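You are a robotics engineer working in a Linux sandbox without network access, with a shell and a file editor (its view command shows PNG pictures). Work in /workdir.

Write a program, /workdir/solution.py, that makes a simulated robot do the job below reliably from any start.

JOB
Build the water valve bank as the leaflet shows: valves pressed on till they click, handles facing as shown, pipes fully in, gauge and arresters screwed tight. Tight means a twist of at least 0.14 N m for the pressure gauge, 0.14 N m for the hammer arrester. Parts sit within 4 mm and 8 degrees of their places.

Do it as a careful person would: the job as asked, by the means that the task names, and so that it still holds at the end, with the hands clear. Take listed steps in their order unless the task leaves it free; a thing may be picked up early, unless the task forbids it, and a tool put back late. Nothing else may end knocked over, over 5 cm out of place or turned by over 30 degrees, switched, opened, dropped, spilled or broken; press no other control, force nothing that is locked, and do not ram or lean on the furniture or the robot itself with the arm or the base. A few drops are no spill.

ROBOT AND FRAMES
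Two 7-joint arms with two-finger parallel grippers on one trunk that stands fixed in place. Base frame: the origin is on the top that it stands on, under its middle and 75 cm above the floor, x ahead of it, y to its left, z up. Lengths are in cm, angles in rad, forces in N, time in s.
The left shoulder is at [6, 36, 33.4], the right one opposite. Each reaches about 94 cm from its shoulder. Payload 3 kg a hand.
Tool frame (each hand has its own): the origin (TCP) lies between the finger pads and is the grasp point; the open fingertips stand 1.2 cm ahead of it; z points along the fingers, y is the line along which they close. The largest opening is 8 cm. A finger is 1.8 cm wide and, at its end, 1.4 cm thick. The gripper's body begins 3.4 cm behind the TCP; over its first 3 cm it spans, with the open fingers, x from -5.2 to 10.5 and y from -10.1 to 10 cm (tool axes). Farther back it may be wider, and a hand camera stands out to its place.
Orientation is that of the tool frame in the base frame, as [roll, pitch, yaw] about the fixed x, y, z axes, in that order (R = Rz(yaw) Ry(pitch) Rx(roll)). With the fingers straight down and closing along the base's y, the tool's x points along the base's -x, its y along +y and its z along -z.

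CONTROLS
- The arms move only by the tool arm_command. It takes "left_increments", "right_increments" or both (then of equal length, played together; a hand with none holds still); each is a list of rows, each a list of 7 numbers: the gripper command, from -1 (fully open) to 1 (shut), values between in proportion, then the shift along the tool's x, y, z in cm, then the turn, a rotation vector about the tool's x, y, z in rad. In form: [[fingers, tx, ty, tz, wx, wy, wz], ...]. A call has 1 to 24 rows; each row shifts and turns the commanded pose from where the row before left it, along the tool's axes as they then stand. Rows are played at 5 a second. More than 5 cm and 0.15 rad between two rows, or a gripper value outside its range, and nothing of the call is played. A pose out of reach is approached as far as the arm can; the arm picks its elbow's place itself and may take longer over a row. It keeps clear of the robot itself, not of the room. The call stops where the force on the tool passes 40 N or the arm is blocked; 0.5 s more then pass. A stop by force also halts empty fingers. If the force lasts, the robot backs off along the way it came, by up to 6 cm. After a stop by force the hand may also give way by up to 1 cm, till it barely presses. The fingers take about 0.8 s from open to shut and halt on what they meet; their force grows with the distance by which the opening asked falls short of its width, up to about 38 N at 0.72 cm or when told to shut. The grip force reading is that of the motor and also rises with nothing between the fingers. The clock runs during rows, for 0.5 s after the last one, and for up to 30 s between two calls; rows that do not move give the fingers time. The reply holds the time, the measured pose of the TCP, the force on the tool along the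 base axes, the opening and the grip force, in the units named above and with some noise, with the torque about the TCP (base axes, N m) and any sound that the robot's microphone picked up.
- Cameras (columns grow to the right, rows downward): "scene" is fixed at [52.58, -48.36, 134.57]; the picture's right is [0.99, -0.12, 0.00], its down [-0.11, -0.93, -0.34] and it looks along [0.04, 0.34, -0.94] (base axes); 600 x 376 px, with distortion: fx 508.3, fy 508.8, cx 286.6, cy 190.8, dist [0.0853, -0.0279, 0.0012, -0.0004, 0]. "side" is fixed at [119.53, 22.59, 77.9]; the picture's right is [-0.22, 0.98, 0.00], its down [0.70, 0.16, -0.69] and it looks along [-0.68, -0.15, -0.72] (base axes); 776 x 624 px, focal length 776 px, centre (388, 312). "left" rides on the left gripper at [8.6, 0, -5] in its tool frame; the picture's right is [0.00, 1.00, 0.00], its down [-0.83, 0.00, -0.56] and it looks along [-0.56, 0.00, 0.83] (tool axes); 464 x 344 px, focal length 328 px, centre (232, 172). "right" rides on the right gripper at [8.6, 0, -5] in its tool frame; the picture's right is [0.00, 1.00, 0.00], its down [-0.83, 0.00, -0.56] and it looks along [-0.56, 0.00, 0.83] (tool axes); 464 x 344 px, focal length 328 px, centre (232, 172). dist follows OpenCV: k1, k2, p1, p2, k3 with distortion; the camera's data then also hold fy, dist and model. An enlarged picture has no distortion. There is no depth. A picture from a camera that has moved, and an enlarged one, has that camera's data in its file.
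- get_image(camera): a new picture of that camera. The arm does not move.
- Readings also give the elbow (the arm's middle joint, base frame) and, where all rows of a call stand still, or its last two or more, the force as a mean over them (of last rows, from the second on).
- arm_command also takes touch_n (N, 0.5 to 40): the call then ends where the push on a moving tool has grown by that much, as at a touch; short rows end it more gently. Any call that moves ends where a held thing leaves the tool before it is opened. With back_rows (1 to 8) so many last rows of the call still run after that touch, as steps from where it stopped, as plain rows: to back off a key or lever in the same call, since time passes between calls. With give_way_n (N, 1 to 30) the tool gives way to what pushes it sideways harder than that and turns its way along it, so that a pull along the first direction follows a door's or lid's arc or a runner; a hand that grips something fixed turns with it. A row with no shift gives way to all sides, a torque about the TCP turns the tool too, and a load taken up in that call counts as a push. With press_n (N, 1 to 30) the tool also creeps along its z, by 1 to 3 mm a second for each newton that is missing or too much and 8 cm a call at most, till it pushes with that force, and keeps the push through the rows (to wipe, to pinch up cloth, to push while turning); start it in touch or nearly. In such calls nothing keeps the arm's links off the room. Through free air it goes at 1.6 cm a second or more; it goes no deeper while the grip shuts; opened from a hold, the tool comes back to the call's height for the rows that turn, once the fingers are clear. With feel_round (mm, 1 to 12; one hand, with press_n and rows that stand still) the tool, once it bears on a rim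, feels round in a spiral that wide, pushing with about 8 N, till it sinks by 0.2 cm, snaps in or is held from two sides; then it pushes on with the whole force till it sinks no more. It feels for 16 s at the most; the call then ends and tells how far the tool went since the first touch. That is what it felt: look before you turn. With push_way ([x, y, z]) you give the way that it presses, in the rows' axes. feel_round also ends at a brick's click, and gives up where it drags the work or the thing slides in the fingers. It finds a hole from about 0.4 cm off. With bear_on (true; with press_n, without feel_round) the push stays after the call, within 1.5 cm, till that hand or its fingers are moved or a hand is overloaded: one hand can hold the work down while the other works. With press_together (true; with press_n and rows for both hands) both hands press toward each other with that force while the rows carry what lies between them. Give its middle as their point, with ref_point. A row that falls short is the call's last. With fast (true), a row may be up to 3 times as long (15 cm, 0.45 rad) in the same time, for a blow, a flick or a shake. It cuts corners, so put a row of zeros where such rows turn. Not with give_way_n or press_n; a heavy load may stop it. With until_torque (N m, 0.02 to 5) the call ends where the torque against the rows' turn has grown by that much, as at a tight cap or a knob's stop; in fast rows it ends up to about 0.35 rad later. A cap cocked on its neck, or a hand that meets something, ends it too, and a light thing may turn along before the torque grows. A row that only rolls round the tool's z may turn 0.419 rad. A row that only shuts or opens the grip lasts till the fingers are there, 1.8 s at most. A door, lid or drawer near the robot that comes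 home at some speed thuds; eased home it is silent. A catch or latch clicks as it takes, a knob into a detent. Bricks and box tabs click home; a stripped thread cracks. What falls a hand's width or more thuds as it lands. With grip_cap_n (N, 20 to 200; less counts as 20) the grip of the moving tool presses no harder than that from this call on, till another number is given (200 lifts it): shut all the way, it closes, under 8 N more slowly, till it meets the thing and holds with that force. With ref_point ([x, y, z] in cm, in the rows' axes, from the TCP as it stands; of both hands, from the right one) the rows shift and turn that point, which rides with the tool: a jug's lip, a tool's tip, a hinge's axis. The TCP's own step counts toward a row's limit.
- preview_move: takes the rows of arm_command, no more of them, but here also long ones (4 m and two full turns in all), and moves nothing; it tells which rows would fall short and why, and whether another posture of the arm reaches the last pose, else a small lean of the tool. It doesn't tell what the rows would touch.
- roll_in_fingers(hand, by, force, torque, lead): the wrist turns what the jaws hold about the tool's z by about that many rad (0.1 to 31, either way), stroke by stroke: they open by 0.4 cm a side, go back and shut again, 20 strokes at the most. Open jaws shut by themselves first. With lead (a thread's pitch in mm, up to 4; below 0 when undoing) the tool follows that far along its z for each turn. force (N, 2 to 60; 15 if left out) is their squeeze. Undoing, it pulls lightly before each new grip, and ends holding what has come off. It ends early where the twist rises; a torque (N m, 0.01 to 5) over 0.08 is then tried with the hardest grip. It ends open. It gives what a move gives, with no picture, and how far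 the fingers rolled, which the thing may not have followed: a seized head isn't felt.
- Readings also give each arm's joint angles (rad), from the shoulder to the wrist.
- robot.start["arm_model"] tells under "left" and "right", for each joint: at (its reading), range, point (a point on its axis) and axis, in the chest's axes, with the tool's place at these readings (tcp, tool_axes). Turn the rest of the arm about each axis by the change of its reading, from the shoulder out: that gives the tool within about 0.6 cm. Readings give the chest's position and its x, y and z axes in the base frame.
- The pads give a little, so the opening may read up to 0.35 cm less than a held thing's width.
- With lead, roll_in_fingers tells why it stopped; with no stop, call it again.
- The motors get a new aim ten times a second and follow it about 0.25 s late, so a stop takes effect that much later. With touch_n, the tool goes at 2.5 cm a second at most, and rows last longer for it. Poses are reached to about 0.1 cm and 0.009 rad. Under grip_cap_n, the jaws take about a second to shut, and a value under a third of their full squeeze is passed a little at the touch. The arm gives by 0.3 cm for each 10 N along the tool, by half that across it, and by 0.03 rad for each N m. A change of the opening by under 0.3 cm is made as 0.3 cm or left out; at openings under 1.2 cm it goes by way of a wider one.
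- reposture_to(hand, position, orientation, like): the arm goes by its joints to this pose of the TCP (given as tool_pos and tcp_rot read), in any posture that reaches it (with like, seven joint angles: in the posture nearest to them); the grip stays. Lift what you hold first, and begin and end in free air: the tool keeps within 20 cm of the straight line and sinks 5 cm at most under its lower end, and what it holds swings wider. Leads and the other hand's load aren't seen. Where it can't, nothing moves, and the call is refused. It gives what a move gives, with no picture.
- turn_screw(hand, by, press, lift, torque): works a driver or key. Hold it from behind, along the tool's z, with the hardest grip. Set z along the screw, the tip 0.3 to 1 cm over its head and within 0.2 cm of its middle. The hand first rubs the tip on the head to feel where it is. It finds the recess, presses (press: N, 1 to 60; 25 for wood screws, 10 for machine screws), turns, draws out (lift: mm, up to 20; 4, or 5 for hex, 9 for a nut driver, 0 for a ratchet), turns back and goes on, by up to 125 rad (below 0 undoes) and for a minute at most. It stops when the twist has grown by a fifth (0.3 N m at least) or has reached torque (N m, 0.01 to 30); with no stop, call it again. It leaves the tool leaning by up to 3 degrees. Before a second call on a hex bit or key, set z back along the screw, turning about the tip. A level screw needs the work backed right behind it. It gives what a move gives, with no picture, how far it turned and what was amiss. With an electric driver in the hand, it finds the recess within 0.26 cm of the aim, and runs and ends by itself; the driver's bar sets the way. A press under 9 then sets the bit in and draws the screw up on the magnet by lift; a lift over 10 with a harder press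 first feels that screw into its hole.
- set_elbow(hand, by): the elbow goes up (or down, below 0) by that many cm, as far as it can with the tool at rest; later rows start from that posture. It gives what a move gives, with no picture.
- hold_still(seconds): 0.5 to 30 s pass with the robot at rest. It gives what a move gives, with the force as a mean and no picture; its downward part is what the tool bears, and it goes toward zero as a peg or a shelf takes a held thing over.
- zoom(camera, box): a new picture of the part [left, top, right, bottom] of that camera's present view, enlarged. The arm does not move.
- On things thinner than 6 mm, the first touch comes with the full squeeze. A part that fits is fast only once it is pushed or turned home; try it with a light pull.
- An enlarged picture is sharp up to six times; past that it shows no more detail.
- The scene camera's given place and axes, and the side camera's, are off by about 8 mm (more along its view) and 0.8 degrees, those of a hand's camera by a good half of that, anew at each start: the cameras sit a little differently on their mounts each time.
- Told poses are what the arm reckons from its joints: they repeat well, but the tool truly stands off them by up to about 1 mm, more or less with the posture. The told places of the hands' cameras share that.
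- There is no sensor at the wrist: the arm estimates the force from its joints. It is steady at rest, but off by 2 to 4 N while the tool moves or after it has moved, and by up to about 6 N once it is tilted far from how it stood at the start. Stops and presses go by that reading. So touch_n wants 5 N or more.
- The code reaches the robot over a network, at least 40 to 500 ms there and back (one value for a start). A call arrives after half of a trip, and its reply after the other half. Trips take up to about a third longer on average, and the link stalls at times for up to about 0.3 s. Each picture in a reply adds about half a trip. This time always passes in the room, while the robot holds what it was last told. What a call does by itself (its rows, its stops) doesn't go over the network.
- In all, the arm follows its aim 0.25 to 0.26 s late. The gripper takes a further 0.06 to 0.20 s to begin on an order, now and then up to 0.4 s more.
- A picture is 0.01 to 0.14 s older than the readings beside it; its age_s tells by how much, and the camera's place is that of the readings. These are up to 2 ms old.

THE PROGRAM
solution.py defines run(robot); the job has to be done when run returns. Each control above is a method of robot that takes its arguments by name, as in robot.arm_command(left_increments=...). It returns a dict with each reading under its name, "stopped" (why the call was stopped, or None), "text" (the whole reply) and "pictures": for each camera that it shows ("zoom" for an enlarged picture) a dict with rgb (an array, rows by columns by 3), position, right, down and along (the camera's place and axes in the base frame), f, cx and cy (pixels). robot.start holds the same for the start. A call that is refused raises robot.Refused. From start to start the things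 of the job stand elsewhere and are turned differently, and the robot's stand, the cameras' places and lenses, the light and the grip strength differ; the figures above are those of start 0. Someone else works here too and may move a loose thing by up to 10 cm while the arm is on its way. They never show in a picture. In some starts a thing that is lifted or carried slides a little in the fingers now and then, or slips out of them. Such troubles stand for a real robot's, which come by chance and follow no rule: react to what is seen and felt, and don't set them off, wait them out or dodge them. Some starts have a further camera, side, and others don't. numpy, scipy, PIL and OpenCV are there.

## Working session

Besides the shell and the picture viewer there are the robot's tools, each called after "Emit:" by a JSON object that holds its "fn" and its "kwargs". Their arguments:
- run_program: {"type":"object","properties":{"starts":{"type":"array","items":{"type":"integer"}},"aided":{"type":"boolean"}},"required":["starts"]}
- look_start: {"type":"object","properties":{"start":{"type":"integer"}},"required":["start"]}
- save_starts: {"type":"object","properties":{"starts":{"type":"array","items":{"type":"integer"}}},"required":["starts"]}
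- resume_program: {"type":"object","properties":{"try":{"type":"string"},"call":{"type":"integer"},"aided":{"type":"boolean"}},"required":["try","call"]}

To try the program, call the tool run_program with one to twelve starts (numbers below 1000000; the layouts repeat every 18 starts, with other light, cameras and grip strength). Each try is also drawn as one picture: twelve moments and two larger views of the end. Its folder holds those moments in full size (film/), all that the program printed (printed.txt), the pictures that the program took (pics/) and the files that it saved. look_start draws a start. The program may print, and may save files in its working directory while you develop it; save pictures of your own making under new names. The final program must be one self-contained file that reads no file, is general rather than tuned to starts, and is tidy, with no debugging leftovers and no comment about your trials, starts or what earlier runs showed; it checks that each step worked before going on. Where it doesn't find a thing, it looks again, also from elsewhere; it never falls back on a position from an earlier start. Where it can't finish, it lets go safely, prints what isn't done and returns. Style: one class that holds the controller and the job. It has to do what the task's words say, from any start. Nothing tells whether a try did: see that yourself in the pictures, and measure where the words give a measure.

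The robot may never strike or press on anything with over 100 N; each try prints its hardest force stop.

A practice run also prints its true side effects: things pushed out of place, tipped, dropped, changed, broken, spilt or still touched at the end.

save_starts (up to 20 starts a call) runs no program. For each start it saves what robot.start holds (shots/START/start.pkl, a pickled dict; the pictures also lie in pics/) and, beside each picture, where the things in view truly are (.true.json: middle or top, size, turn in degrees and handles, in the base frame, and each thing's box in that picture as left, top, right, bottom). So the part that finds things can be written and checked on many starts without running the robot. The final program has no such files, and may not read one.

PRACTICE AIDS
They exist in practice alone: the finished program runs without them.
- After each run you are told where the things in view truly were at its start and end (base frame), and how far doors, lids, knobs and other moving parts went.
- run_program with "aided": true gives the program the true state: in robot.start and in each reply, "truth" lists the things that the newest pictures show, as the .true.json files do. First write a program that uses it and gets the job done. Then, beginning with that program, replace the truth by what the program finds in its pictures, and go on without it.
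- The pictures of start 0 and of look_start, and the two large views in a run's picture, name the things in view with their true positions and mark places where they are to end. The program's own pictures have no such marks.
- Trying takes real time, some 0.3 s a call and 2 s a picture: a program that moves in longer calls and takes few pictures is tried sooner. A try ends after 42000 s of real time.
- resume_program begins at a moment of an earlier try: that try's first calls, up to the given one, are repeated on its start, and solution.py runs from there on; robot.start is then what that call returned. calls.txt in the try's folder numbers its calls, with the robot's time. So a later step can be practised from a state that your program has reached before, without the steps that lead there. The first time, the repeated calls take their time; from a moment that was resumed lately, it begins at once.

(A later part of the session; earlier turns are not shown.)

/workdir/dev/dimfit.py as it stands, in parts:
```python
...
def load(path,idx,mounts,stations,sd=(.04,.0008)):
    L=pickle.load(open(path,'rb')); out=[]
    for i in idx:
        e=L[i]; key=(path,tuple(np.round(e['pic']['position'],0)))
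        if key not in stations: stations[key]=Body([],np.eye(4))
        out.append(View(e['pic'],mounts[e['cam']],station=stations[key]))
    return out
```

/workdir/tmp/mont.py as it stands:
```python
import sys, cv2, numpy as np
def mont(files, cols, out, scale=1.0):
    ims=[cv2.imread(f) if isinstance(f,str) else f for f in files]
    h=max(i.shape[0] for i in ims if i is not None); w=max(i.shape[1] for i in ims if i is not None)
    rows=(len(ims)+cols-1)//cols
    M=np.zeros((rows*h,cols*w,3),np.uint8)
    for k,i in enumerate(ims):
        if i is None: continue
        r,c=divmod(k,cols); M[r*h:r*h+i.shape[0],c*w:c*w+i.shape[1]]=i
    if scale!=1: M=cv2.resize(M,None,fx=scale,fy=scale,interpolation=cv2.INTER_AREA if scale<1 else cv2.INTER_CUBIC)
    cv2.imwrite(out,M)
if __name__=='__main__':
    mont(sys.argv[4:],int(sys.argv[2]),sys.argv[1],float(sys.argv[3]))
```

```bash
cd /workdir && cat src/30_vision.py && cat dev/base.py && cat dev/vis.py
```

```text
# ---------------------------------------------------------------- pictures

class View:
    """A picture with its camera. The mount is a shared, calibrated correction of the told place."""

    def __init__(self, picture, mount, screens=(), station=None):
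        self.rgb = np.asarray(picture["rgb"], np.float32)
        self.size = np.array(self.rgb.shape[1::-1])
        self.f = float(picture["f"])
        self.centre = np.array([picture["cx"], picture["cy"]], float) - 0.5
        self.told = frame(picture["position"], axes_from(picture["along"], np.array(picture["right"], float)))
        self.mount = mount
        self.screens = list(screens)
        self.station = station or Body([], np.eye(4))

    @property
    def pose(self):
        return self.told @ self.mount.pose @ self.station.pose

    def project(self, points):
        local = apply(inverse(self.pose), points)
        return self.centre + self.f * local[..., :2] / np.maximum(local[..., 2:], 0.1)

    def rays(self, pixels):
        flat = (np.asarray(pixels, float) - self.centre) / self.f
        return np.concatenate([flat, np.ones_like(flat[..., :1])], -1) @ self.pose[:3, :3].T

    def on_level(self, pixels, height):
        eye, rays = self.pose[:3, 3], self.rays(pixels)
        return eye + rays * (height - eye[2]) / np.minimum(rays[..., 2:], -1e-3)

    def holds(self, pixels, border=0):
        return ((pixels >= border) & (pixels <= self.size - 1 - border)).all(-1)

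    def colours(self, pixels):
        where = np.asarray(pixels, np.float32)
        return cv2.remap(self.rgb, where[..., 0], where[..., 1], cv2.INTER_LINEAR,
                         borderMode=cv2.BORDER_REPLICATE)

    def scale_at(self, point):
        """Pixels per cm."""
        return self.f / max(apply(inverse(self.pose), point)[2], 1.0)


def ramp(value, low, high):
    return np.clip((value - low) / (high - low), 0, 1)


def likeness(rgb, tone):
    """How much each colour looks like the tone, from 0 to 1."""
    r, g, b = rgb[..., 0], rgb[..., 1], rgb[..., 2]
    top = np.maximum(np.maximum(r, g), b)
    vivid = (top - np.minimum(np.minimum(r, g), b)) / (top + 12)
    hue = (g - b) / (np.abs(r - b) + 4)
    warm = ramp(r - b, 8, 25)
    if tone == BLUE:
        return ramp((b - r) / (b + r + 30), 0.13, 0.26) * ramp((b - g) / (b + 20), 0.05, 0.16)
    if tone == RED:
        return ramp((r - g) / (r + g + 20), 0.17, 0.29) * ramp(hue, 0.29, 0.19)
    if tone == DARK:
        return ramp(top, 125, 85) * ramp(np.abs(r - b), 34, 20)
    if tone == WHITE:
        return ramp(top, 120, 165) * ramp(vivid, 0.24, 0.14)
    if tone == BRASS:
        return warm * ramp(vivid, 0.52, 0.68) * ramp(hue, 0.42, 0.54)
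    if tone == COPPER:
        return warm * ramp(vivid, 0.42, 0.58) * ramp(hue, 0.18, 0.27) * ramp(hue, 0.58, 0.48)
    if tone == WOOD:
        return warm * ramp(vivid, 0.70, 0.56) * ramp(hue, 0.38, 0.5) * ramp(top, 60, 100)
    return np.zeros_like(r)


def cast(view, bodies, pixels):
    """Depth, body number and tone that each pixel would show."""
    pixels = np.asarray(pixels, float).reshape(-1, 2)
    eye, rays = view.pose[:3, 3], view.rays(pixels)
    lengths = np.linalg.norm(rays, axis=1)
    depth = np.full(len(rays), np.inf)
    owner, tone = np.full(len(rays), -1), np.zeros(len(rays), int)
    for number, body in enumerate(bodies):
        start, ways = apply(inverse(body.pose), eye), rays @ body.pose[:3, :3]
        for piece in body.shape:
            toward = piece.middle - start
            reach = math.sqrt(max(toward @ toward - piece.radius ** 2, 0))
            near = np.flatnonzero(ways @ toward >= reach * lengths) if reach else np.arange(len(rays))
            if not len(near):
                continue
            slope = (ways[near] @ piece.normals.T).astype(np.float32)
            slope[slope == 0] = 1e-9
            steps = (piece.offsets - piece.normals @ start).astype(np.float32) / slope
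            enter = np.where(slope < 0, steps, -np.inf).max(1)
            hit = (enter < np.where(slope > 0, steps, np.inf).min(1)) & (enter > 0) & (enter < depth[near])
            near = near[hit]
            depth[near], owner[near], tone[near] = enter[hit], number, piece.tone
    return depth, owner, tone


def pixel_grid(view, body, count):
    """About that many pixels, spread over the body's part of the picture."""
    corners = view.project(apply(body.pose, np.vstack([piece.corners for piece in body.shape])))
    low, high = np.maximum(corners.min(0) - 4, 1), np.minimum(corners.max(0) + 4, view.size - 2)
    if (high - low).min() < 6:
        return None
    stride = max(math.sqrt((high - low).prod() / count), 1.0)
    return np.stack(np.meshgrid(*(np.arange(a, b, stride) for a, b in zip(low, high))), -1)


Edges = namedtuple("Edges", "points normals inner outer")


def expected_edges(view, body, others, count):
    """Points on the visible borders between the body's tones, and along its outline."""
    grid = pixel_grid(view, body, count)
    if grid is None:
        return None
    bodies = [body, *others, *view.screens]

    def labels(pixels):
        depth, owner, tone = cast(view, bodies, pixels)
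        return (owner * 16 + tone).reshape(pixels.shape[:-1]), depth.reshape(pixels.shape[:-1])

    label = labels(grid)[0]
    own = (label >= 0) & (label < 16)
    pairs = [(np.s_[:, :-1], np.s_[:, 1:]), (np.s_[:-1], np.s_[1:])]
    cuts = [(label[p] != label[q]) & (own[p] | own[q]) for p, q in pairs]
    a, b, first = (np.concatenate([source[pair[end]][cut] for pair, cut in zip(pairs, cuts)])
                   for source, end in ((grid, 0), (grid, 1), (label, 0)))
    if len(a) < 8:
        return None
    for _ in range(5):
        half = (a + b) / 2
        same = (labels(half)[0] == first)[:, None]
        a, b = np.where(same, half, a), np.where(same, b, half)
    (label_a, label_b), (depth_a, depth_b) = labels(np.stack([a, b]))
    swap = depth_b < depth_a
    inner, outer = np.where(swap, label_b, label_a), np.where(swap, label_a, label_b)
    spot = (a + b) / 2
    angles = np.arange(12) * math.pi / 6
    circle = np.column_stack([np.cos(angles), np.sin(angles)])
    around = labels(spot[:, None] + 1.3 * circle)[0]
    inside = around == inner[:, None]
    normals = -(inside @ circle)
    keep = ((inner >= 0) & (inner < 16) & (np.abs(inside.sum(1) - 6) <= 1)
            & (inside | (around == outer[:, None])).all(1) & (np.linalg.norm(normals, axis=1) > 3))
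    points = view.pose[:3, 3] + view.rays(spot[keep]) * np.minimum(depth_a, depth_b)[keep, None]
    return Edges(apply(inverse(body.pose), points), normals[keep] / np.linalg.norm(normals[keep], axis=1)[:, None],
                 inner[keep] % 16, np.where(outer[keep] < 0, NOTHING, outer[keep] % 16))


TRUST = {BLUE: 1.0, RED: 1.0, WHITE: 0.8, DARK: 0.5, BRASS: 0.4, COPPER: 0.4}


def measured_edges(view, body, edges, span):
    """Where each expected edge is found along its normal, in pixels, and how clear it is."""
    spots = view.project(apply(body.pose, edges.points))
    side = 3
    offsets = np.arange(-span - side - 1, span + side + 2)
    colours = view.colours(spots[:, None] + offsets[:, None] * edges.normals[:, None])
    leaning, trust = np.zeros(colours.shape[:2]), np.zeros(len(spots))
    for tone, worth in TRUST.items():
        for tones, sign in ((edges.inner, 1), (edges.outer, -1)):
            rows = (tones == tone) & (edges.inner != edges.outer)
            if rows.any():
                leaning[rows] += sign * worth * likeness(colours[rows], tone)
                trust[rows] += worth
    total = np.cumsum(leaning, 1)
    drop = (2 * total[:, side:-side] - total[:, :-2 * side] - total[:, 2 * side:]) / side
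    places = offsets[side:-side] + 0.5
    best = np.argmax(drop * np.exp(-0.35 * (places / span) ** 2), 1)
    rows = np.arange(len(spots))
    clear = drop[rows, best] / np.maximum(trust, 0.1)
    window = colours[rows[:, None], best[:, None] + 1 + np.arange(2 * side)]
    contrast = window[:, 0] - window[:, -1]
    share = np.einsum("nkc,nc->nk", window - window[:, -1:], contrast) / ((contrast ** 2).sum(1)[:, None] + 1)
    found = places[best] + np.clip(np.clip(share, 0, 1).sum(1) - side, -1.5, 1.5)
    usable = view.holds(spots + found[:, None] * edges.normals, side) & (trust > 0)
    return found, np.minimum(trust, 1) * ramp(clear, 0.25, 0.6) * usable, usable


def slopes(view, body, edges):
    """Pixel motion along the edge normals for a nudge of the body and for a nudge of the camera."""
    relative = inverse(view.pose) @ body.pose
    local = apply(relative, edges.points)
    along = np.column_stack([edges.normals, -(edges.normals * local[:, :2]).sum(1) / local[:, 2]])
    along *= view.f / local[:, 2:]
    in_body = along @ relative[:3, :3]
    return np.hstack([in_body, np.cross(edges.points, in_body)]), -np.hstack([along, np.cross(local, along)])


def fit(body, views, others=(), spans=(0.8, 0.4, 0.2, 0.12), free=None, count=4000):
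    """Moves the body, and whatever else is free, till its edges lie on those in the pictures.

    `free` maps bodies and camera mounts to (pose expected, information matrix about it).
    Returns the share of the expected edges that were found in place.
    """
    free = free or {body: (body.pose.copy(), leeway(2.0, 0.5))}
    slot = {item: np.s_[6 * k:6 * k + 6] for k, item in enumerate(free)}
    matched = 0.0
    for span in spans:
        sightings = [(view, expected_edges(view, body, others, count)) for view in views]
        sightings = [(view, edges) for view, edges in sightings if edges and len(edges.points) > 5]
        for _ in range(2):
            rows, misses, weights, limits, tested = [], [], [], [], []
            for view, edges in sightings:
                scale = view.scale_at(apply(body.pose, edges.points.mean(0)))
                reach = int(np.clip(span * scale, 2, 40))
                found, weight, usable = measured_edges(view, body, edges, reach)
                row = np.zeros((len(found), 6 * len(free)))
                by_body, by_camera = slopes(view, body, edges)
                for item, slope in ((body, by_body), (view.mount, by_camera), (view.station, by_camera)):
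                    if item in slot:
                        row[:, slot[item]] = slope
                noise = 0.4 + 0.012 * scale + 0.12 * reach
                rows.append(row / noise)
                misses.append(found / noise)
                weights.append(weight * min(1.0, 60 / max(weight.sum(), 1)))
                limits.append(np.full(len(found), (1.0 + 0.05 * scale) / noise))
                tested.append(np.where(usable, weight > 0.15, np.nan))
            if not rows:
                return 0.0
            rows, misses, weights, limits, tested = map(np.concatenate, (rows, misses, weights, limits, tested))
            prior, pull = np.zeros((6 * len(free),) * 2), np.zeros(6 * len(free))
            for item, (pose, information) in free.items():
                back = inverse(item.pose) @ pose
                prior[slot[item], slot[item]] = information
                pull[slot[item]] = information @ np.concatenate([back[:3, 3], rotvec(back)])
            step, robust = np.zeros(6 * len(free)), weights
            for _ in range(5):
                step = np.linalg.solve(prior + (rows.T * robust) @ rows, pull + (rows.T * robust) @ misses)
                robust = weights / (1 + ((misses - rows @ step) / 1.5) ** 2)
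            for item in free:
                item.pose = nudged(item.pose, step[slot[item]])
            hits = tested * (np.abs(misses - rows @ step) < limits)
            matched = float(np.nansum(hits) / max(np.isfinite(hits).sum(), 1))
    return matched


def leeway(shift, turn):
    """Information matrix for a pose that may be off by so much along and about each axis."""
    return np.diag(1 / np.concatenate([np.broadcast_to(shift, 3), np.broadcast_to(turn, 3)]) ** 2)
import math, pickle, time
import numpy as np, cv2
from scipy.spatial.transform import Rotation as Rot
def rotv(v): return Rot.from_rotvec(v).as_matrix()
def logr(R): return Rot.from_matrix(R).as_rotvec()
def unit(v):
    v=np.asarray(v,float); return v/np.linalg.norm(v)
def down(yaw):
    """tool pointing down, camera side (tool x) toward heading yaw"""
    c,s=math.cos(yaw),math.sin(yaw)
    return np.array([[c,s,0],[s,-c,0],[0,0,-1.]])
CAM_P=np.array([8.6,0,-5.]); CAM_R=np.array([[0,1,0],[-.8277,0,-.5612],[-.5612,0,.8277]]).T
class X:
    def __init__(s,robot):
        s.r=robot; s.st=dict(robot.start); s.g={'left':-1,'right':-1}; s.log=[]
    def pose(s,h):
        return np.array(s.st[h+'_tool_pos']),Rot.from_euler('xyz',s.st[h+'_tcp_rot']).as_matrix()
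    def upd(s,r):
        s.st.update({k:v for k,v in r.items()}); return r
    def rows(s,h,p,R,step=4.5,turn=.14,frm=None):
        p0,R0=frm or s.pose(h); p=np.asarray(p,float)
        w=logr(R0.T@R); n=max(1,int(math.ceil(max(np.linalg.norm(p-p0)/step,np.linalg.norm(w)/turn))))
        rows=[];Rk=R0
        for k in range(n):
            rows.append([s.g[h]]+list(Rk.T@(p-p0)/n)+list(w/n)); Rk=Rk@rotv(w/n)
        return [[float(x) for x in r] for r in rows]
    def go(s,h,p,R=None,step=4.5,turn=.14,verbose=False,**kw):
        if R is None: R=s.pose(h)[1]
        rows=s.rows(h,p,R,step,turn)
        for i in range(0,len(rows),24):
            r=s.upd(s.r.arm_command(**{h+'_increments':rows[i:i+24]},**kw))
            if verbose: print(r['text'],list(r['pictures']))
            if r['stopped']: print('STOP',r['stopped']); break
        q,Q=s.pose(h); print(h,'go',np.round(p,2),'err',np.round(q-p,2),np.round(logr(Q@R.T),3),'t',s.st['time'],'q',s.st[h+'_joint angles'],'F',s.st[h+'_force'])
        return r
    def grip(s,h,g,n=1,**kw):
        s.g[h]=g
        r=s.upd(s.r.arm_command(**{h+'_increments':[[g,0,0,0,0,0,0]]*n},**kw)); print(h,'grip',g,s.st[h+'_width'],s.st[h+'_grip_force'],r['stopped']); return r
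    def shot(s,cam,box=None,tag=''):
        r=s.r.get_image(camera=cam) if box is None else s.r.zoom(camera=cam,box=box)
        p=list(r['pictures'].values())[0]
        s.log.append(dict(cam=cam,tag=tag,pic=p,st={k:v for k,v in s.st.items() if k not in('pictures','text')},truth=r.get('truth')))
        return p
    def aim(s,target,dist,yaw,pitch=0.):
        """tool pose whose camera looks at target; pitch = angle of the view from straight down"""
        R=down(yaw)@rotv([0,0.5958-pitch,0])
        along=R@CAM_R[:,2]
        return np.asarray(target)-dist*along-R@CAM_P,R
    def save(s): pickle.dump(s.log,open('log.pkl','wb'))
def proj(p,P):
    d=np.asarray(P,float)-p['position']; z=d@p['along']
    return np.stack([p['cx']+p['f']*(d@p['right'])/z,p['cy']+p['f']*(d@p['down'])/z],-1)
def zoomat(x,cam,P,k,tag=''):
    if cam in('left','right'):
        t,R=x.pose(cam); C=R@CAM_R
        p=dict(position=t+R@CAM_P,right=C[:,0],down=C[:,1],along=C[:,2],f=328.4,cx=232,cy=172); W,H=464,344
    else:
        p=x.r.start['pictures'][cam]; H,W=p['rgb'].shape[:2]
    u,v=proj(p,P); w,h=W/k/2,H/k/2
    u=min(max(u,w),W-w); v=min(max(v,h),H-h)
    return x.shot(cam,[float(u-w),float(v-h),float(u+w),float(v+h)],tag)
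def Mw(u,v,z):
    c=math.sqrt(.5); u+=40; v-=32.5; return np.array([c*(u-v),c*(u+v),z])
def ax(z,x):
    z=unit(z); x=unit(np.array(x,float)-z*(z@np.array(x,float))); return np.column_stack([x,np.cross(z,x),z])
def say(x,h,r,tag=''):
    x.upd(r)
    extra=[l for l in r['text'].split('\n') if not l.startswith(('left_','right_','chest','time:')) and 'joints allow' not in l]
    print(tag,'t',r['time'],r[h+'_tool_pos'],r[h+'_tcp_rot'],'F',r[h+'_force'],'T',r[h+'_wrist_torque'],'w',r[h+'_width'],r[h+'_grip_force'],[e[:150] for e in extra],[k for k in r if 'sound' in k])
def tr(x,name,near):
    r=x.r.get_image(camera='side'); print('  TRUTH',[(t['centre'],t['yaw'],t['tilt']) for t in r['truth'] if name in t['name'] and np.linalg.norm(np.array(t['centre'][:2])-near[:2])<4])
import sys,pickle
sys.path.insert(0,'/workdir/tmp')
from mont import mont
for f in ['00_head','10_geometry','30_vision']: exec(open(f'/workdir/src/{f}.py').read())
class Body:
    def __init__(s,shape,pose): s.shape=shape; s.pose=pose
def overlay(view,bodies,k=2,others=()):
    im=cv2.resize(view.rgb.astype(np.uint8)[:,:,::-1].copy(),None,fx=k,fy=k,interpolation=cv2.INTER_CUBIC)
    for b in bodies:
        e=expected_edges(view,b,[o for o in list(bodies)+list(others) if o is not b],25000 if len(b.shape)>20 else 5000)
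        if e is None: continue
        for p in view.project(apply(b.pose,e.points)):
            cv2.circle(im,(int(((p[0]+.5)*k-.5)*16),int(((p[1]+.5)*k-.5)*16)),10,(0,255,0),-1,cv2.LINE_AA,4)
    return im
```

```bash
cd /workdir && cat tmp/t2.py tmp/t6.py tmp/mont.py tmp/showlog.py dev/dimfit.py dev/e7.py; python3 -c "
import pickle;print(pickle.load(open('tmp/man2.pkl','rb')))"; cat shots/4/pics/*scene.true.json | head -c 5000
```

```text
exec(open('/workdir/dev/dimfit.py').read())
P=dict(L=17.5,W=8.5,T=1.7,sep=4.4,bz=4.2,br=1.4,b0=-16.5,b1=16.5,nut0=-17.8,s0=-13.2,ds=5.3,top=8.6,sh=6.4,cr=1.15,sr=.75,g=5.0,a=13.0,st=7.6,str=.58,c0=-10.8,c1=9.1,cw=.7,cv=1.8,ct=4.9,cR=1.6,lw=2.57,lh=.71,lc=-7.6,lhot=1.85,lu=0.)
def make(P):
    globals().update({'_'+k:v for k,v in P.items()})
    s=[block(DARK,(-_L,_L),(-_W,_W),(.9,_T),.2)]
    for y,tone,n,ly in((-_sep,BLUE,4,_lc),(_sep,RED,3,_lhot)):
        s.append(rod(COPPER,_b0,_b1,_br,at=(0,y,_bz),axis=X))
        s.append(rod(BRASS,_nut0,_b0,1.75,at=(0,y,_bz),axis=X,sides=6,phase=0))
        s.append(block(tone,(_lu-_lw,_lu+_lw),(ly-_lh,ly+_lh),(_T-.1,_T+.02)))
        for c in(_c0,_c1):
            s.append(block(tone,(c-_cw,c+_cw),(y-_cv,y+_cv),(_T-.3,_ct),.15))
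            s.append(rod(tone,c-_cw+.05,c+_cw-.05,_cR,at=(0,y,_bz),axis=X))
        for k in range(n):
            at=(_s0+k*_ds,y,0)
            s.append(rod(COPPER,_bz,_sh,_cr,at=at)); s.append(lathe(COPPER,[(_sh,_sr),(_top-.35,_sr),(_top,_sr-.15)],at=at))
        for u in [_a]+([_g] if tone==RED else []):
            s.append(rod(BRASS,_bz+.9,_sh,1.25,at=(u,y,0),sides=6,phase=math.pi/6)); s.append(rod(BRASS,_sh,_st,_str,at=(u,y,0)))
    return s
if __name__=='__main__':
    mounts={'right':Body([],np.eye(4)),'left':Body([],np.eye(4))}; stations={}
    views=load('runs/005_start4/log.pkl',[0,1,2,3,4,5,7,8,10,11,13,14,16,17],mounts,stations)+load('runs/003_start4/log.pkl',range(2,10),mounts,stations)
    M=Body(make(P),turned([0,0,math.pi/4])@frame([41,-32.7,0]))
    free={M:(M.pose.copy(),leeway([2,2,.001],[1e-4,1e-4,.1])),mounts['right']:(np.eye(4),leeway(.6,.01))}
    print(fit(M,views,free=free,spans=(.8,.5),count=9000))
    for s in stations.values(): free[s]=(np.eye(4),leeway(.04,.001))
    dimfit(make,P,list(P),[M],views,free,(.5,.3,.2,.12,.1),generic=True)
    print(inverse(turned([0,0,math.pi/4]))@M.pose, mounts['right'].pose[:3,3],rotvec(mounts['right'].pose))
    for s in stations.values(): print(s.pose[:3,3].round(2),rotvec(s.pose).round(4))
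    pickle.dump((P,M.pose,mounts['right'].pose),open('tmp/man.pkl','wb'))
    mont([overlay(views[i],[M]) for i in (3,4,8,13,15,21)],2,'tmp/m.png')
exec(open('/workdir/dev/vis.py').read())
import re
s=pickle.load(open('shots/4/start.pkl','rb'))
class Arm:
    def __init__(s,m,chest):
        s.at=np.array(m['at']); s.lim=np.array(m['range']); s.pt=np.array(m['point'])+chest; s.ax=np.array([unit(a) for a in m['axis']])
        ta=np.array(m['tool_axes']); s.home=frame(np.array(m['tcp'])+chest,axes_from(ta[2],ta[0]))
    def fk(s,q):
        T=np.eye(4); P=[];A=[]
        for k in range(7):
            P.append(apply(T,s.pt[k])); A.append(T[:3,:3]@s.ax[k]); R=rot(s.ax[k]*(q[k]-s.at[k])); T=T@frame(s.pt[k]-R@s.pt[k],R)
        T=T@s.home; P=np.array(P);A=np.array(A)
        return T,np.vstack([np.cross(A,T[:3,3]-P).T/100,A.T]),P
    def step(s,q,G,W=np.ones(7)):
        for _ in range(4):
            T,J,_=s.fk(q); e=np.concatenate([(G[:3,3]-T[:3,3])/100,rotvec(G[:3,:3]@T[:3,:3].T)])
            Jw=J*W; q=q+W*(Jw.T@np.linalg.solve(Jw@Jw.T+1e-6*np.eye(6),e))
        return q
arms={h:Arm(s['arm_model'][h],np.array(s['chest position'])) for h in('left','right')}
if __name__=='__main__':
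  for run in ('003_start4','005_start4'):
    last={h:np.array(s[h+'_joint angles']) for h in arms}
    for l in open(f'runs/{run}/printed.txt'):
        m=re.match(r'(left|right) go \[(.*?)\] err \[(.*?)\].* q (\[.*?\])',l)
        if not m: continue
        h=m[1]; p=np.array(m[2].split(),float)+np.array(m[3].split(),float); q=np.array(eval(m[4])); A=arms[h]
        T=A.fk(q)[0]; T0=A.fk(last[h])[0]; qq=last[h]
        for t in np.linspace(0,1,30): qq=A.step(qq,between(T0,T,t))
        if gap(T,T0)[0]>3: print(h,(T[:3,3]-p).round(2),'dq',(q-last[h]).round(2)[:3],'pred err',(qq-q).round(2),'q',q.round(1))
        last[h]=q
import sys, cv2, numpy as np
def mont(files, cols, out, scale=1.0):
    ims=[cv2.imread(f) if isinstance(f,str) else f for f in files]
    h=max(i.shape[0] for i in ims if i is not None); w=max(i.shape[1] for i in ims if i is not None)
    rows=(len(ims)+cols-1)//cols
    M=np.zeros((rows*h,cols*w,3),np.uint8)
    for k,i in enumerate(ims):
        if i is None: continue
        r,c=divmod(k,cols); M[r*h:r*h+i.shape[0],c*w:c*w+i.shape[1]]=i
    if scale!=1: M=cv2.resize(M,None,fx=scale,fy=scale,interpolation=cv2.INTER_AREA if scale<1 else cv2.INTER_CUBIC)
    cv2.imwrite(out,M)
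if __name__=='__main__':
    mont(sys.argv[4:],int(sys.argv[2]),sys.argv[1],float(sys.argv[3]))
import sys,pickle,cv2
sys.path.insert(0,'/workdir/tmp')
from mont import mont
L=pickle.load(open(sys.argv[1],'rb'))
idx=eval(sys.argv[2]) if len(sys.argv)>2 else range(len(L))
ims=[]
for i in idx:
    im=cv2.resize(L[i]['pic']['rgb'][:,:,::-1].copy(),(464,344)); cv2.putText(im,str(i),(5,20),0,.7,(0,255,0),2); ims.append(im)
mont(ims,int(sys.argv[3]) if len(sys.argv)>3 else 4,'/workdir/tmp/m.png'); print(len(L))
exec(open('/workdir/dev/vis.py').read())
def dimfit(make,P,keys,bodies,views,free,spans,others=(),count=9000,sig=.5,generic=False):
    """bodies share the shape make(P); refine P[keys] and the free poses"""
    slot={it:np.s_[6*k:6*k+6] for k,it in enumerate(free)}; n=6*len(free); P0=dict(P)
    for span in spans:
        sh=make(P); alt={k:make({**P,k:P[k]+.03}) for k in keys}
        rows=[];ms=[];ws=[]
        for b in bodies: b.shape=sh
        for b in bodies:
          oth=[o for o in list(bodies)+list(others) if o is not b]
          for v in views:
            e=expected_edges(v,b,oth,count)
            if e is None or len(e.points)<6: continue
            sc=v.scale_at(apply(b.pose,e.points.mean(0))); reach=int(np.clip(span*sc,2,40))
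            f,w,us=measured_edges(v,b,e,reach)
            sp=v.project(apply(b.pose,e.points))
            if generic:
                off=np.arange(-reach-2,reach+2.01,.5); c=v.colours(sp[:,None]+off[:,None]*e.normals[:,None])
                g=np.linalg.norm(c[:,4:]-c[:,:-4],axis=2); o=off[2:-2]; k=np.argmax(g*np.exp(-.7*(o/reach)**2),1); r=np.arange(len(k))
                gg=g*(np.abs(o[None]-o[k][:,None])<=1)
                f2=(gg*o).sum(1)/(gg.sum(1)+1e-6); w2=.4*ramp(g[r,k],15,50)*v.holds(sp,5)
                f=np.where(w>.3,f,f2); w=np.where(w>.3,w,w2)
            row=np.zeros((len(f),n+len(keys))); a,c=slopes(v,b,e)
            for it,s in((b,a),(v.mount,c),(v.station,c)):
                if it in slot: row[:,slot[it]]=s
            def where(shape):
                bb=Body(shape,b.pose); lo=np.full(len(f),-.6); hi=np.full(len(f),.6+.06*sc); lo-=.06*sc
                def ins(t):
                    d,o,tn=cast(v,[bb],sp+t[:,None]*e.normals); return (o==0)&(tn==e.inner)
                ok=ins(lo)&~ins(hi)
                for _ in range(9):
                    m=(lo+hi)/2; i=ins(m); lo=np.where(i,m,lo); hi=np.where(i,hi,m)
                return (lo+hi)/2,ok
            t0,ok=where(sh)
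            for j,k in enumerate(keys):
                t,o2=where(alt[k]); row[:,n+j]=(t-t0)/.03*o2
            w=w*ok
            noise=.4+.012*sc+.1*reach
            rows.append(row/noise); ms.append(f/noise); ws.append(w*min(1,100/max(w.sum(),1)))
        rows,ms,ws=map(np.concatenate,(rows,ms,ws))
        N=n+len(keys); prior=np.zeros((N,N)); pull=np.zeros(N)
        for it,(pose,inf) in free.items():
            back=inverse(it.pose)@pose; prior[slot[it],slot[it]]=inf; pull[slot[it]]=inf@np.concatenate([back[:3,3],rotvec(back)])
        for j,k in enumerate(keys): prior[n+j,n+j]=1/sig**2; pull[n+j]=(P0[k]-P[k])/sig**2
        rb=ws
        for _ in range(6):
            H=prior+(rows.T*rb)@rows; st=np.linalg.solve(H,pull+(rows.T*rb)@ms); rb=ws/(1+((ms-rows@st)/1.5)**2)
        for it in free: it.pose=nudged(it.pose,st[slot[it]])
        for j,k in enumerate(keys): P[k]+=st[n+j]
        print(span,'med res',np.median(np.abs(ms-rows@st)[ws>.02]).round(2),flush=True)
    sd=np.sqrt(np.diag(np.linalg.inv(H)))[n:]
    print(' '.join(f'{k}={P[k]:.3f}({s:.2f})' for k,s in zip(keys,sd)))
    for b in bodies: b.shape=make(P)
def load(path,idx,mounts,stations,sd=(.04,.0008)):
    L=pickle.load(open(path,'rb')); out=[]
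    for i in idx:
        e=L[i]; key=(path,tuple(np.round(e['pic']['position'],0)))
        if key not in stations: stations[key]=Body([],np.eye(4))
        out.append(View(e['pic'],mounts[e['cam']],station=stations[key]))
    return out
def rep(x,h,p,R,like):
    x.upd(x.r.reposture_to(hand=h,position=[float(v) for v in p],orientation=[float(v) for v in Rot.from_matrix(R).as_euler('xyz')],like=like)); print('rep',x.st['time'],x.st[h+'_joint angles'])
def G(w): return 1-w/4
def run(robot):
    x=X(robot); h='right'
    x.go('left',[58,40,38],down(math.pi))
    R=down(0.); mid=np.array([27.1,4.8,2.4]); p=mid+[1.0,0,0]
    x.go(h,[45,-5,25],down(math.pi*1.5)); x.go(h,p+[0,0,15],R); x.grip(h,G(5.6)); x.go(h,p+[0,0,5],R); x.shot(h)
    x.go(h,p,R,step=1,touch_n=6); x.shot(h); say(x,h,x.grip(h,1),'grip'); x.shot(h)
    x.go(h,p+[0,0,15],R); say(x,h,robot.hold_still(seconds=1),'lifted'); x.shot(h)
    a=unit([0,1,1.]); d=unit([0,1,-1.]); o=np.array([45,-5,22.]); RA=ax(d,-a)
    x.go(h,o,RA); say(x,h,robot.hold_still(seconds=1),'shown'); x.shot(h)
    # handle along +yA (world -y at pickup), axis 0.7 to the other side
    c,s=math.cos(.3),math.sin(.3); hd=RA@[0,c,s]; axis0=o+RA@[0,-.7,.12]
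    xb=RA@[0,math.cos(.3+.4),math.sin(.3+.4)]; RB=ax(-a,xb)
    x.go('left',axis0+a*14,RB); x.grip('left',G(4.0)); x.shot('left')
    x.go('left',axis0+a*7,RB); x.shot('left')
    x.go('left',axis0+a*3.4,RB,step=1,touch_n=6); x.shot('left'); zoomat(x,'scene',o,5)
    say(x,'left',x.grip('left',1),'B grip'); say(x,h,x.grip(h,G(6)),'A open')
    x.go(h,o-d*8,RA); x.go(h,[40,-40,30],down(math.pi*1.5)); x.shot('left')
    h='left'; dst=Mw(-13.5,4.7,6.5)
    R=down(math.radians(315)); R=R@rotv([0,0,.4])
    x.go(h,dst+[0,0,14],R); x.go(h,dst+[0,0,8.4],R); x.go(h,dst+[0,0,8.4],R); x.shot(h); tr(x,'valve',dst)
    say(x,h,robot.arm_command(left_increments=[[1,0,0,.15,0,0,0]]*24,touch_n=5),'touch'); tr(x,'valve',dst)
    say(x,h,robot.arm_command(left_increments=[[1,0,0,0,0,0,0]]*8,press_n=28,feel_round=3),'feel'); tr(x,'valve',dst)
    say(x,h,robot.arm_command(left_increments=[[1,0,0,0,0,0,0]]*12,press_n=28),'press'); tr(x,'valve',dst)
    say(x,h,robot.arm_command(left_increments=[[1,0,0,-.05,0,0,0]]*10+[[1,0,0,0,0,0,0]]*3,touch_n=6),'pull'); tr(x,'valve',dst)
    x.grip(h,G(4)); x.go(h,dst+[0,0,22]); x.shot(h); tr(x,'valve',dst)
    src=np.array([69.2,19.2,.9]); R=down(math.radians(270))
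    x.go(h,src+[0,0,22],R); x.grip(h,G(3)); x.go(h,src+[0,0,13],R); x.go(h,src+[0,0,8.3],R); say(x,h,x.grip(h,1),'pipe grip')
    x.go(h,src+[0,0,23],R); x.shot(h); x.go(h,dst+[0,0,18],R); x.go(h,dst+[0,0,15],R); x.go(h,dst+[0,0,15],R); x.shot(h)
    say(x,h,robot.arm_command(left_increments=[[1,0,0,.15,0,0,0]]*24,touch_n=5),'touch'); tr(x,'pipe',dst)
    say(x,h,robot.arm_command(left_increments=[[1,0,0,0,0,0,0]]*8,press_n=28,feel_round=3),'feel'); tr(x,'pipe',dst)
    say(x,h,robot.arm_command(left_increments=[[1,0,0,0,0,0,0]]*12,press_n=28),'press'); tr(x,'pipe',dst)
    say(x,h,robot.arm_command(left_increments=[[1,0,0,-.05,0,0,0]]*10+[[1,0,0,0,0,0,0]]*3,touch_n=6),'pull'); tr(x,'pipe',dst)
    x.grip(h,G(3)); x.go(h,dst+[0,0,22]); x.shot(h); tr(x,'',dst)
    x.save()
({'L': np.float64(17.327704787910477), 'W': np.float64(8.553939876520579), 'T': np.float64(2.0494195553010144), 'sep': np.float64(4.6692226297775425), 'bz': np.float64(4.119485997229976), 'br': np.float64(1.4005592742866375), 'b0': np.float64(-15.852944139326514), 'b1': np.float64(15.931284289073265), 'nut0': np.float64(-17.035633559797937), 's0': np.float64(-13.584462265058677), 'ds': np.float64(5.56436647843365), 'top': np.float64(8.578905867025982), 'sh': np.float64(6.323447376891309), 'cr': np.float64(1.1577251835112734), 'sr': np.float64(0.7564477368646739), 'g': np.float64(5.335805145653999), 'a': np.float64(13.427908125275303), 'st': np.float64(7.6215971399794675), 'str': np.float64(0.5200633192750819), 'c0': np.float64(-10.79551813263838), 'c1': np.float64(9.351035955615446), 'cw': np.float64(0.719104093762897), 'cv': np.float64(1.9235214350684666), 'ct': np.float64(4.3890198237124665), 'cR': np.float64(1.551841200041754), 'lw': np.float64(2.5409170315693306), 'lh': np.float64(0.7230577583168437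), 'lc': np.float64(-7.5868718287812404), 'lhot': np.float64(1.7125052750683023), 'lu': np.float64(0.06169376835626632)}, array([[ 7.06562835e-01, -7.07650310e-01, -1.62361809e-05,
         5.12254869e+01],
       [ 7.07650310e-01,  7.06562835e-01,  9.67127225e-06,
         5.32123292e+00],
       [ 4.62800317e-06, -1.83228999e-05,  1.00000000e+00,
         5.09900720e-04],
       [ 0.00000000e+00,  0.00000000e+00,  0.00000000e+00,
         1.00000000e+00]]), array([[ 0.99994479, -0.0033728 ,  0.00995187,  0.59586991],
       [ 0.00333437,  0.99998693,  0.00387583, -0.03125118],
       [-0.00996482, -0.00384243,  0.99994297,  0.1174106 ],
       [ 0.        ,  0.        ,  0.        ,  1.        ]]))
{"time_s": 0.0, "things": [{"name": "blue pipe", "centre": [73.0, 15.4, 5.9], "size": [1.5, 1.5, 10.0], "yaw": 45.0, "tilt": 0, "foot_top_z": [0.9, 10.9], "box": [303, 238, 311, 249]}, {"name": "blue pipe", "centre": [80.0, 22.5, 5.9], "size": [1.5, 1.5, 10.0], "yaw": 45.0, "tilt": 0, "foot_top_z": [0.9, 10.9], "box": [335, 257, 346, 267]}, {"name": "blue pipe", "centre": [72.7, 22.8, 5.9], "size": [1.5, 1.5, 10.0], "yaw": 45.0, "tilt": 0, "foot_top_z": [0.9, 10.9], "box": [328, 229, 338, 241]}, {"name": "blue pipe", "centre": [76.5, 19.0, 5.9], "size": [1.5, 1.5, 10.0], "yaw": 45.0, "tilt": 0, "foot_top_z": [0.9, 10.9], "box": [319, 247, 328, 258]}, {"name": "red pipe", "centre": [69.2, 19.2, 5.9], "size": [1.5, 1.5, 10.0], "yaw": 45.0, "tilt": 0, "foot_top_z": [0.9, 10.9], "box": [312, 219, 320, 232]}, {"name": "red pipe", "centre": [76.2, 26.3, 5.9], "size": [1.5, 1.5, 10.0], "yaw": 45.0, "tilt": 0, "foot_top_z": [0.9, 10.9], "box": [344, 238, 356, 250]}, {"name": "red pipe", "centre": [81.5, 27.7, 5.9], "size": [1.5, 1.5, 10.0], "yaw": 45.0, "tilt": 0, "foot_top_z": [0.9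, 10.9], "box": [356, 256, 368, 267]}, {"name": "blue valve", "centre": [30.1, -28.1, 2.2], "size": [2.7, 4.2, 6.0], "yaw": 48.0, "tilt": 90, "foot_top_z": [0.8, 3.7]}, {"name": "blue valve", "centre": [34.0, 10.2, 2.0], "size": [2.7, 4.2, 6.0], "yaw": -174.0, "tilt": 90, "foot_top_z": [0.1, 3.9], "box": [242, 124, 264, 140]}, {"name": "blue valve", "centre": [13.5, -15.4, 1.7], "size": [2.7, 4.2, 6.0], "yaw": -173.0, "tilt": 77, "foot_top_z": [-1.0, 4.3], "box": [145, 90, 167, 102]}, {"name": "blue valve", "centre": [20.9, -10.9, 2.0], "size": [2.7, 4.2, 6.0], "yaw": 16.0, "tilt": 90, "foot_top_z": [0.1, 3.9], "box": [164, 100, 186, 119]}, {"name": "red valve", "centre": [28.6, -17.5, 2.0], "size": [2.7, 4.2, 6.0], "yaw": -106.0, "tilt": 90, "foot_top_z": [0.1, 3.9], "box": [152, 126, 168, 146]}, {"name": "red valve", "centre": [27.1, 4.8, 2.0], "size": [2.7, 4.2, 6.0], "yaw": -90.0, "tilt": 90, "foot_top_z": [0.1, 3.9], "box": [222, 105, 239, 126]}, {"name": "red valve", "centre": [26.8, -7.1, 3.9], "size": [2.7, 4.2, 6.0], "yaw": 39.0, "tilt": 0, "foot_top_z": [0.9, 6.9], "box": [184, 110, 199, 130]}, {"name": "pressure gauge", "centre": [72.3, 37.5, 3.3], "size": [5.0, 5.0, 4.8], "yaw": -56.0, "tilt": 0, "foot_top_z": [0.9, 5.7], "box": [373, 211, 392, 230]}, {"name": "hammer arrester", "centre": [64.5, 23.5, 5.8], "size": [2.5, 2.4, 9.7], "yaw": 45.0, "tilt": 0, "foot_top_z": [0.9, 10.6], "box": [319, 198, 331, 215]}]}
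```

View /workdir/start0/pics/000_scene.png

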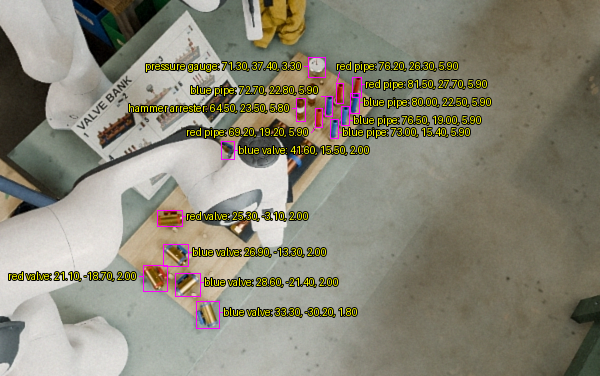

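View /workdir/start0/pics/000_side.png

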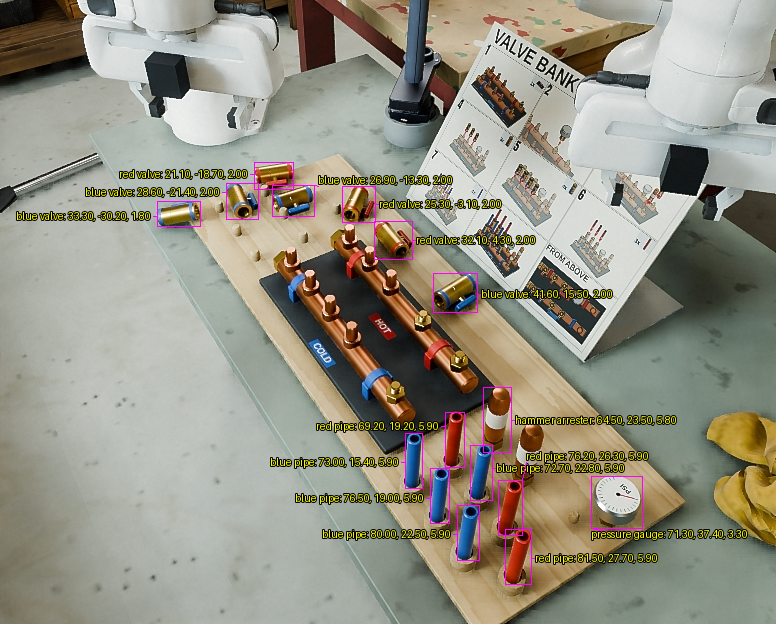

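```bash
cd /workdir && python3 - <<'E'
import json,glob,math,numpy as np,pickle
c=math.sqrt(.5)
def toM(p): 
    x,y=p[:2]; return (c*(x+y)-40, c*(y-x)+32.5)
for s in range(18):
    f=glob.glob(f'shots/{s}/pics/*scene.true.json')[0]
    T=json.load(open(f))['things']
    st=pickle.load(open(f'shots/{s}/start.pkl','rb'))
    out=[]
    for t in T:
        if 'pipe' in t['name'] or 'arrester' in t['name']: continue
        u,v=toM(t['centre']); out.append(f"{t['name'][0]}{t['name'].split()[1][0]}({u:.0f},{v:.0f},{t['centre'][2]},{t['tilt']})")
    print(s,' '.join(out),list(st['pictures']),np.round(st['pictures']['scene']['position']),round(st['pictures']['scene']['f']),st['chest position'])
E
python3 tmp/mont.py tmp/m.png 3 1.0 $(for s in 1 2 3 5 6 7 8 9 10 11 12 13; do ls shots/$s/pics/*scene.png; done)
```

```text
0 bv(-38,-12,1.8,78) bv(0,14,2.0,90) bv(-30,4,2.0,90) bv(-35,-3,2.0,90) rv(-38,4,2.0,90) rv(-14,13,2.0,90) rv(-24,12,2.0,90) pg(37,9,3.3,0) ['scene', 'right', 'left', 'side'] [ 53. -48. 135.] 508 [-0.02, 0.01, 33.41]
1 bv(-39,-6,2.1,90) bv(-21,5,2.0,90) bv(-30,18,1.8,86) bv(-39,7,2.0,90) rv(-32,7,2.0,90) rv(-18,-12,1.4,90) rv(-24,13,2.0,90) pg(39,1,3.3,0) ['scene', 'right', 'left', 'side'] [ 31.  -3. 109.] 314 [-0.0, -0.0, 33.41]
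2 bv(-35,13,2.0,90) bv(0,-13,1.7,103) bv(-34,-4,2.0,90) bv(-41,-2,1.7,103) rv(-39,4,2.0,90) rv(-21,-13,1.4,90) rv(-24,15,2.0,90) pg(37,3,3.3,0) ['scene', 'right', 'left', 'side'] [ 32.  -9. 107.] 316 [0.0, -0.0, 33.41]
3 bv(-28,-10,2.0,90) bv(-6,15,2.0,90) bv(-35,-3,2.0,90) bv(-38,9,2.0,90) rv(-25,1,2.1,90) rv(-14,-13,1.7,77) rv(-24,15,2.0,90) pg(38,9,3.3,0) ['scene', 'right', 'left', 'side'] [ 30.  21. 120.] 487 [-0.01, -0.01, 33.42]
4 bv(-39,-9,2.2,90) bv(-9,16,2.0,90) bv(-41,12,1.7,77) bv(-33,10,2.0,90) rv(-32,-0,2.0,90) rv(-17,17,2.0,90) rv(-26,9,3.9,0) pg(38,8,3.3,0) ['scene', 'right', 'left', 'side'] [ 90.   4. 106.] 371 [0.01, 0.0, 33.39]
5 bv(-36,12,2.0,90) bv(2,16,2.0,90) bv(-39,-9,2.0,90) bv(-37,5,2.0,90) rv(-30,7,2.0,90) rv(-21,-10,2.0,90) rv(-27,17,2.0,90) pg(40,9,3.3,0) ['scene', 'right', 'left', 'side'] [ 74.  -1. 112.] 360 [-0.0, 0.0, 33.41]
6 bv(-30,-2,2.0,90) bv(-23,1,3.9,0) bv(-40,8,1.8,90) bv(-37,-3,2.0,90) rv(-31,10,2.0,90) rv(-15,13,2.0,90) rv(-23,10,2.0,90) pg(34,10,3.3,0) ['scene', 'right', 'left', 'side'] [ 57.   7. 110.] 381 [0.01, 0.01, 33.41]
7 bv(-39,-9,2.0,90) bv(-18,13,2.0,90) bv(-28,-12,1.8,93) bv(-39,10,2.0,90) rv(-30,11,2.0,90) rv(-23,-12,1.8,89) rv(-25,16,2.0,90) pg(28,13,3.3,0) ['scene', 'right', 'left', 'side'] [ 44.   5. 110.] 373 [0.01, -0.02, 33.39]
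8 bv(-39,-6,2.1,90) bv(-12,14,2.0,90) bv(-29,18,2.1,75) bv(-26,-3,2.0,90) rv(-39,4,2.0,90) rv(-22,-9,2.0,90) rv(-26,9,3.9,0) pg(37,14,3.3,0) ['scene', 'right', 'left', 'side'] [ 41.  -2. 109.] 317 [0.01, -0.0, 33.4]
9 bv(-32,-13,1.6,79) bv(-16,12,2.0,90) bv(-40,-10,1.9,101) bv(-35,9,2.0,90) rv(-32,1,2.0,90) rv(-9,14,2.0,90) rv(-24,15,2.0,90) pg(43,3,2.4,0) ['scene', 'right', 'left', 'side'] [ 64. -17. 112.] 347 [0.02, -0.02, 33.4]
10 bv(-32,6,2.0,90) bv(-20,17,2.0,90) bv(-28,-13,1.8,105) bv(-39,-12,1.4,90) rv(-34,16,2.0,90) rv(-22,-1,2.1,90) rv(-26,16,2.0,90) pg(36,14,3.3,0) ['scene', 'right', 'left', 'side'] [ 61. -13. 109.] 346 [-0.0, 0.01, 33.41]
11 bv(-33,2,2.0,90) bv(-22,7,2.0,90) bv(-30,11,2.0,90) bv(-29,-10,2.0,90) rv(-39,8,2.0,90) rv(-23,-10,2.0,90) rv(-24,14,2.0,90) pg(38,6,3.3,0) ['scene', 'right', 'left', 'side'] [ 66. -29. 106.] 399 [0.01, -0.0, 33.4]
12 bv(-32,3,2.2,90) bv(-13,14,2.0,90) bv(-33,14,2.0,90) bv(-33,-10,2.0,90) rv(-39,3,2.0,90) rv(-23,-10,2.0,90) rv(-26,20,1.9,90) pg(42,3,2.4,0) ['scene', 'right', 'left', 'side'] [ 65.  12. 112.] 341 [0.0, -0.0, 33.4]
13 bv(-37,-11,2.0,90) bv(-12,16,2.0,90) bv(-25,-9,2.0,90) bv(-32,7,2.0,90) rv(-39,5,2.0,90) rv(-21,9,2.0,90) rv(-26,9,3.9,0) pg(38,12,3.3,0) ['scene', 'right', 'left', 'side'] [ 54. -23. 108.] 390 [0.0, 0.01, 33.41]
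14 bv(-29,8,2.1,90) bv(-9,12,2.0,90) bv(-24,-1,2.2,90) bv(-41,7,1.4,90) rv(-34,-7,3.9,0) rv(-20,-13,1.4,90) rv(-26,14,2.0,90) pg(34,11,3.3,0) ['scene', 'right', 'left', 'side'] [ 75.   4. 108.] 336 [0.01, 0.02, 33.41]
15 bv(-29,-1,2.0,90) bv(-23,1,3.9,0) bv(-37,11,2.0,90) bv(-38,-11,2.0,90) rv(-28,11,2.0,90) rv(-17,16,2.0,90) rv(-25,18,1.8,77) pg(36,13,3.3,0) ['scene', 'right', 'left', 'side'] [ 65. -18. 110.] 506 [0.01, 0.0, 33.41]
16 bv(-37,-10,2.0,90) bv(-23,1,3.9,0) bv(-36,9,2.0,90) bv(-32,-2,2.0,90) rv(-30,16,2.0,90) rv(-7,13,2.0,90) rv(-23,12,2.0,90) pg(42,10,2.4,0) ['scene', 'right', 'left', 'side'] [ 74.  -2. 109.] 352 [0.0, 0.0, 33.4]
17 bv(-30,-13,1.7,103) bv(-19,12,2.0,90) bv(-31,16,2.0,90) bv(-25,6,2.0,90) rv(-36,4,2.2,90) rv(-1,15,2.0,90) rv(-11,19,1.6,78) pg(43,-8,2.4,0) ['scene', 'right', 'left', 'side'] [ 87.  -9. 141.] 508 [-0.02, -0.01, 33.4]
```

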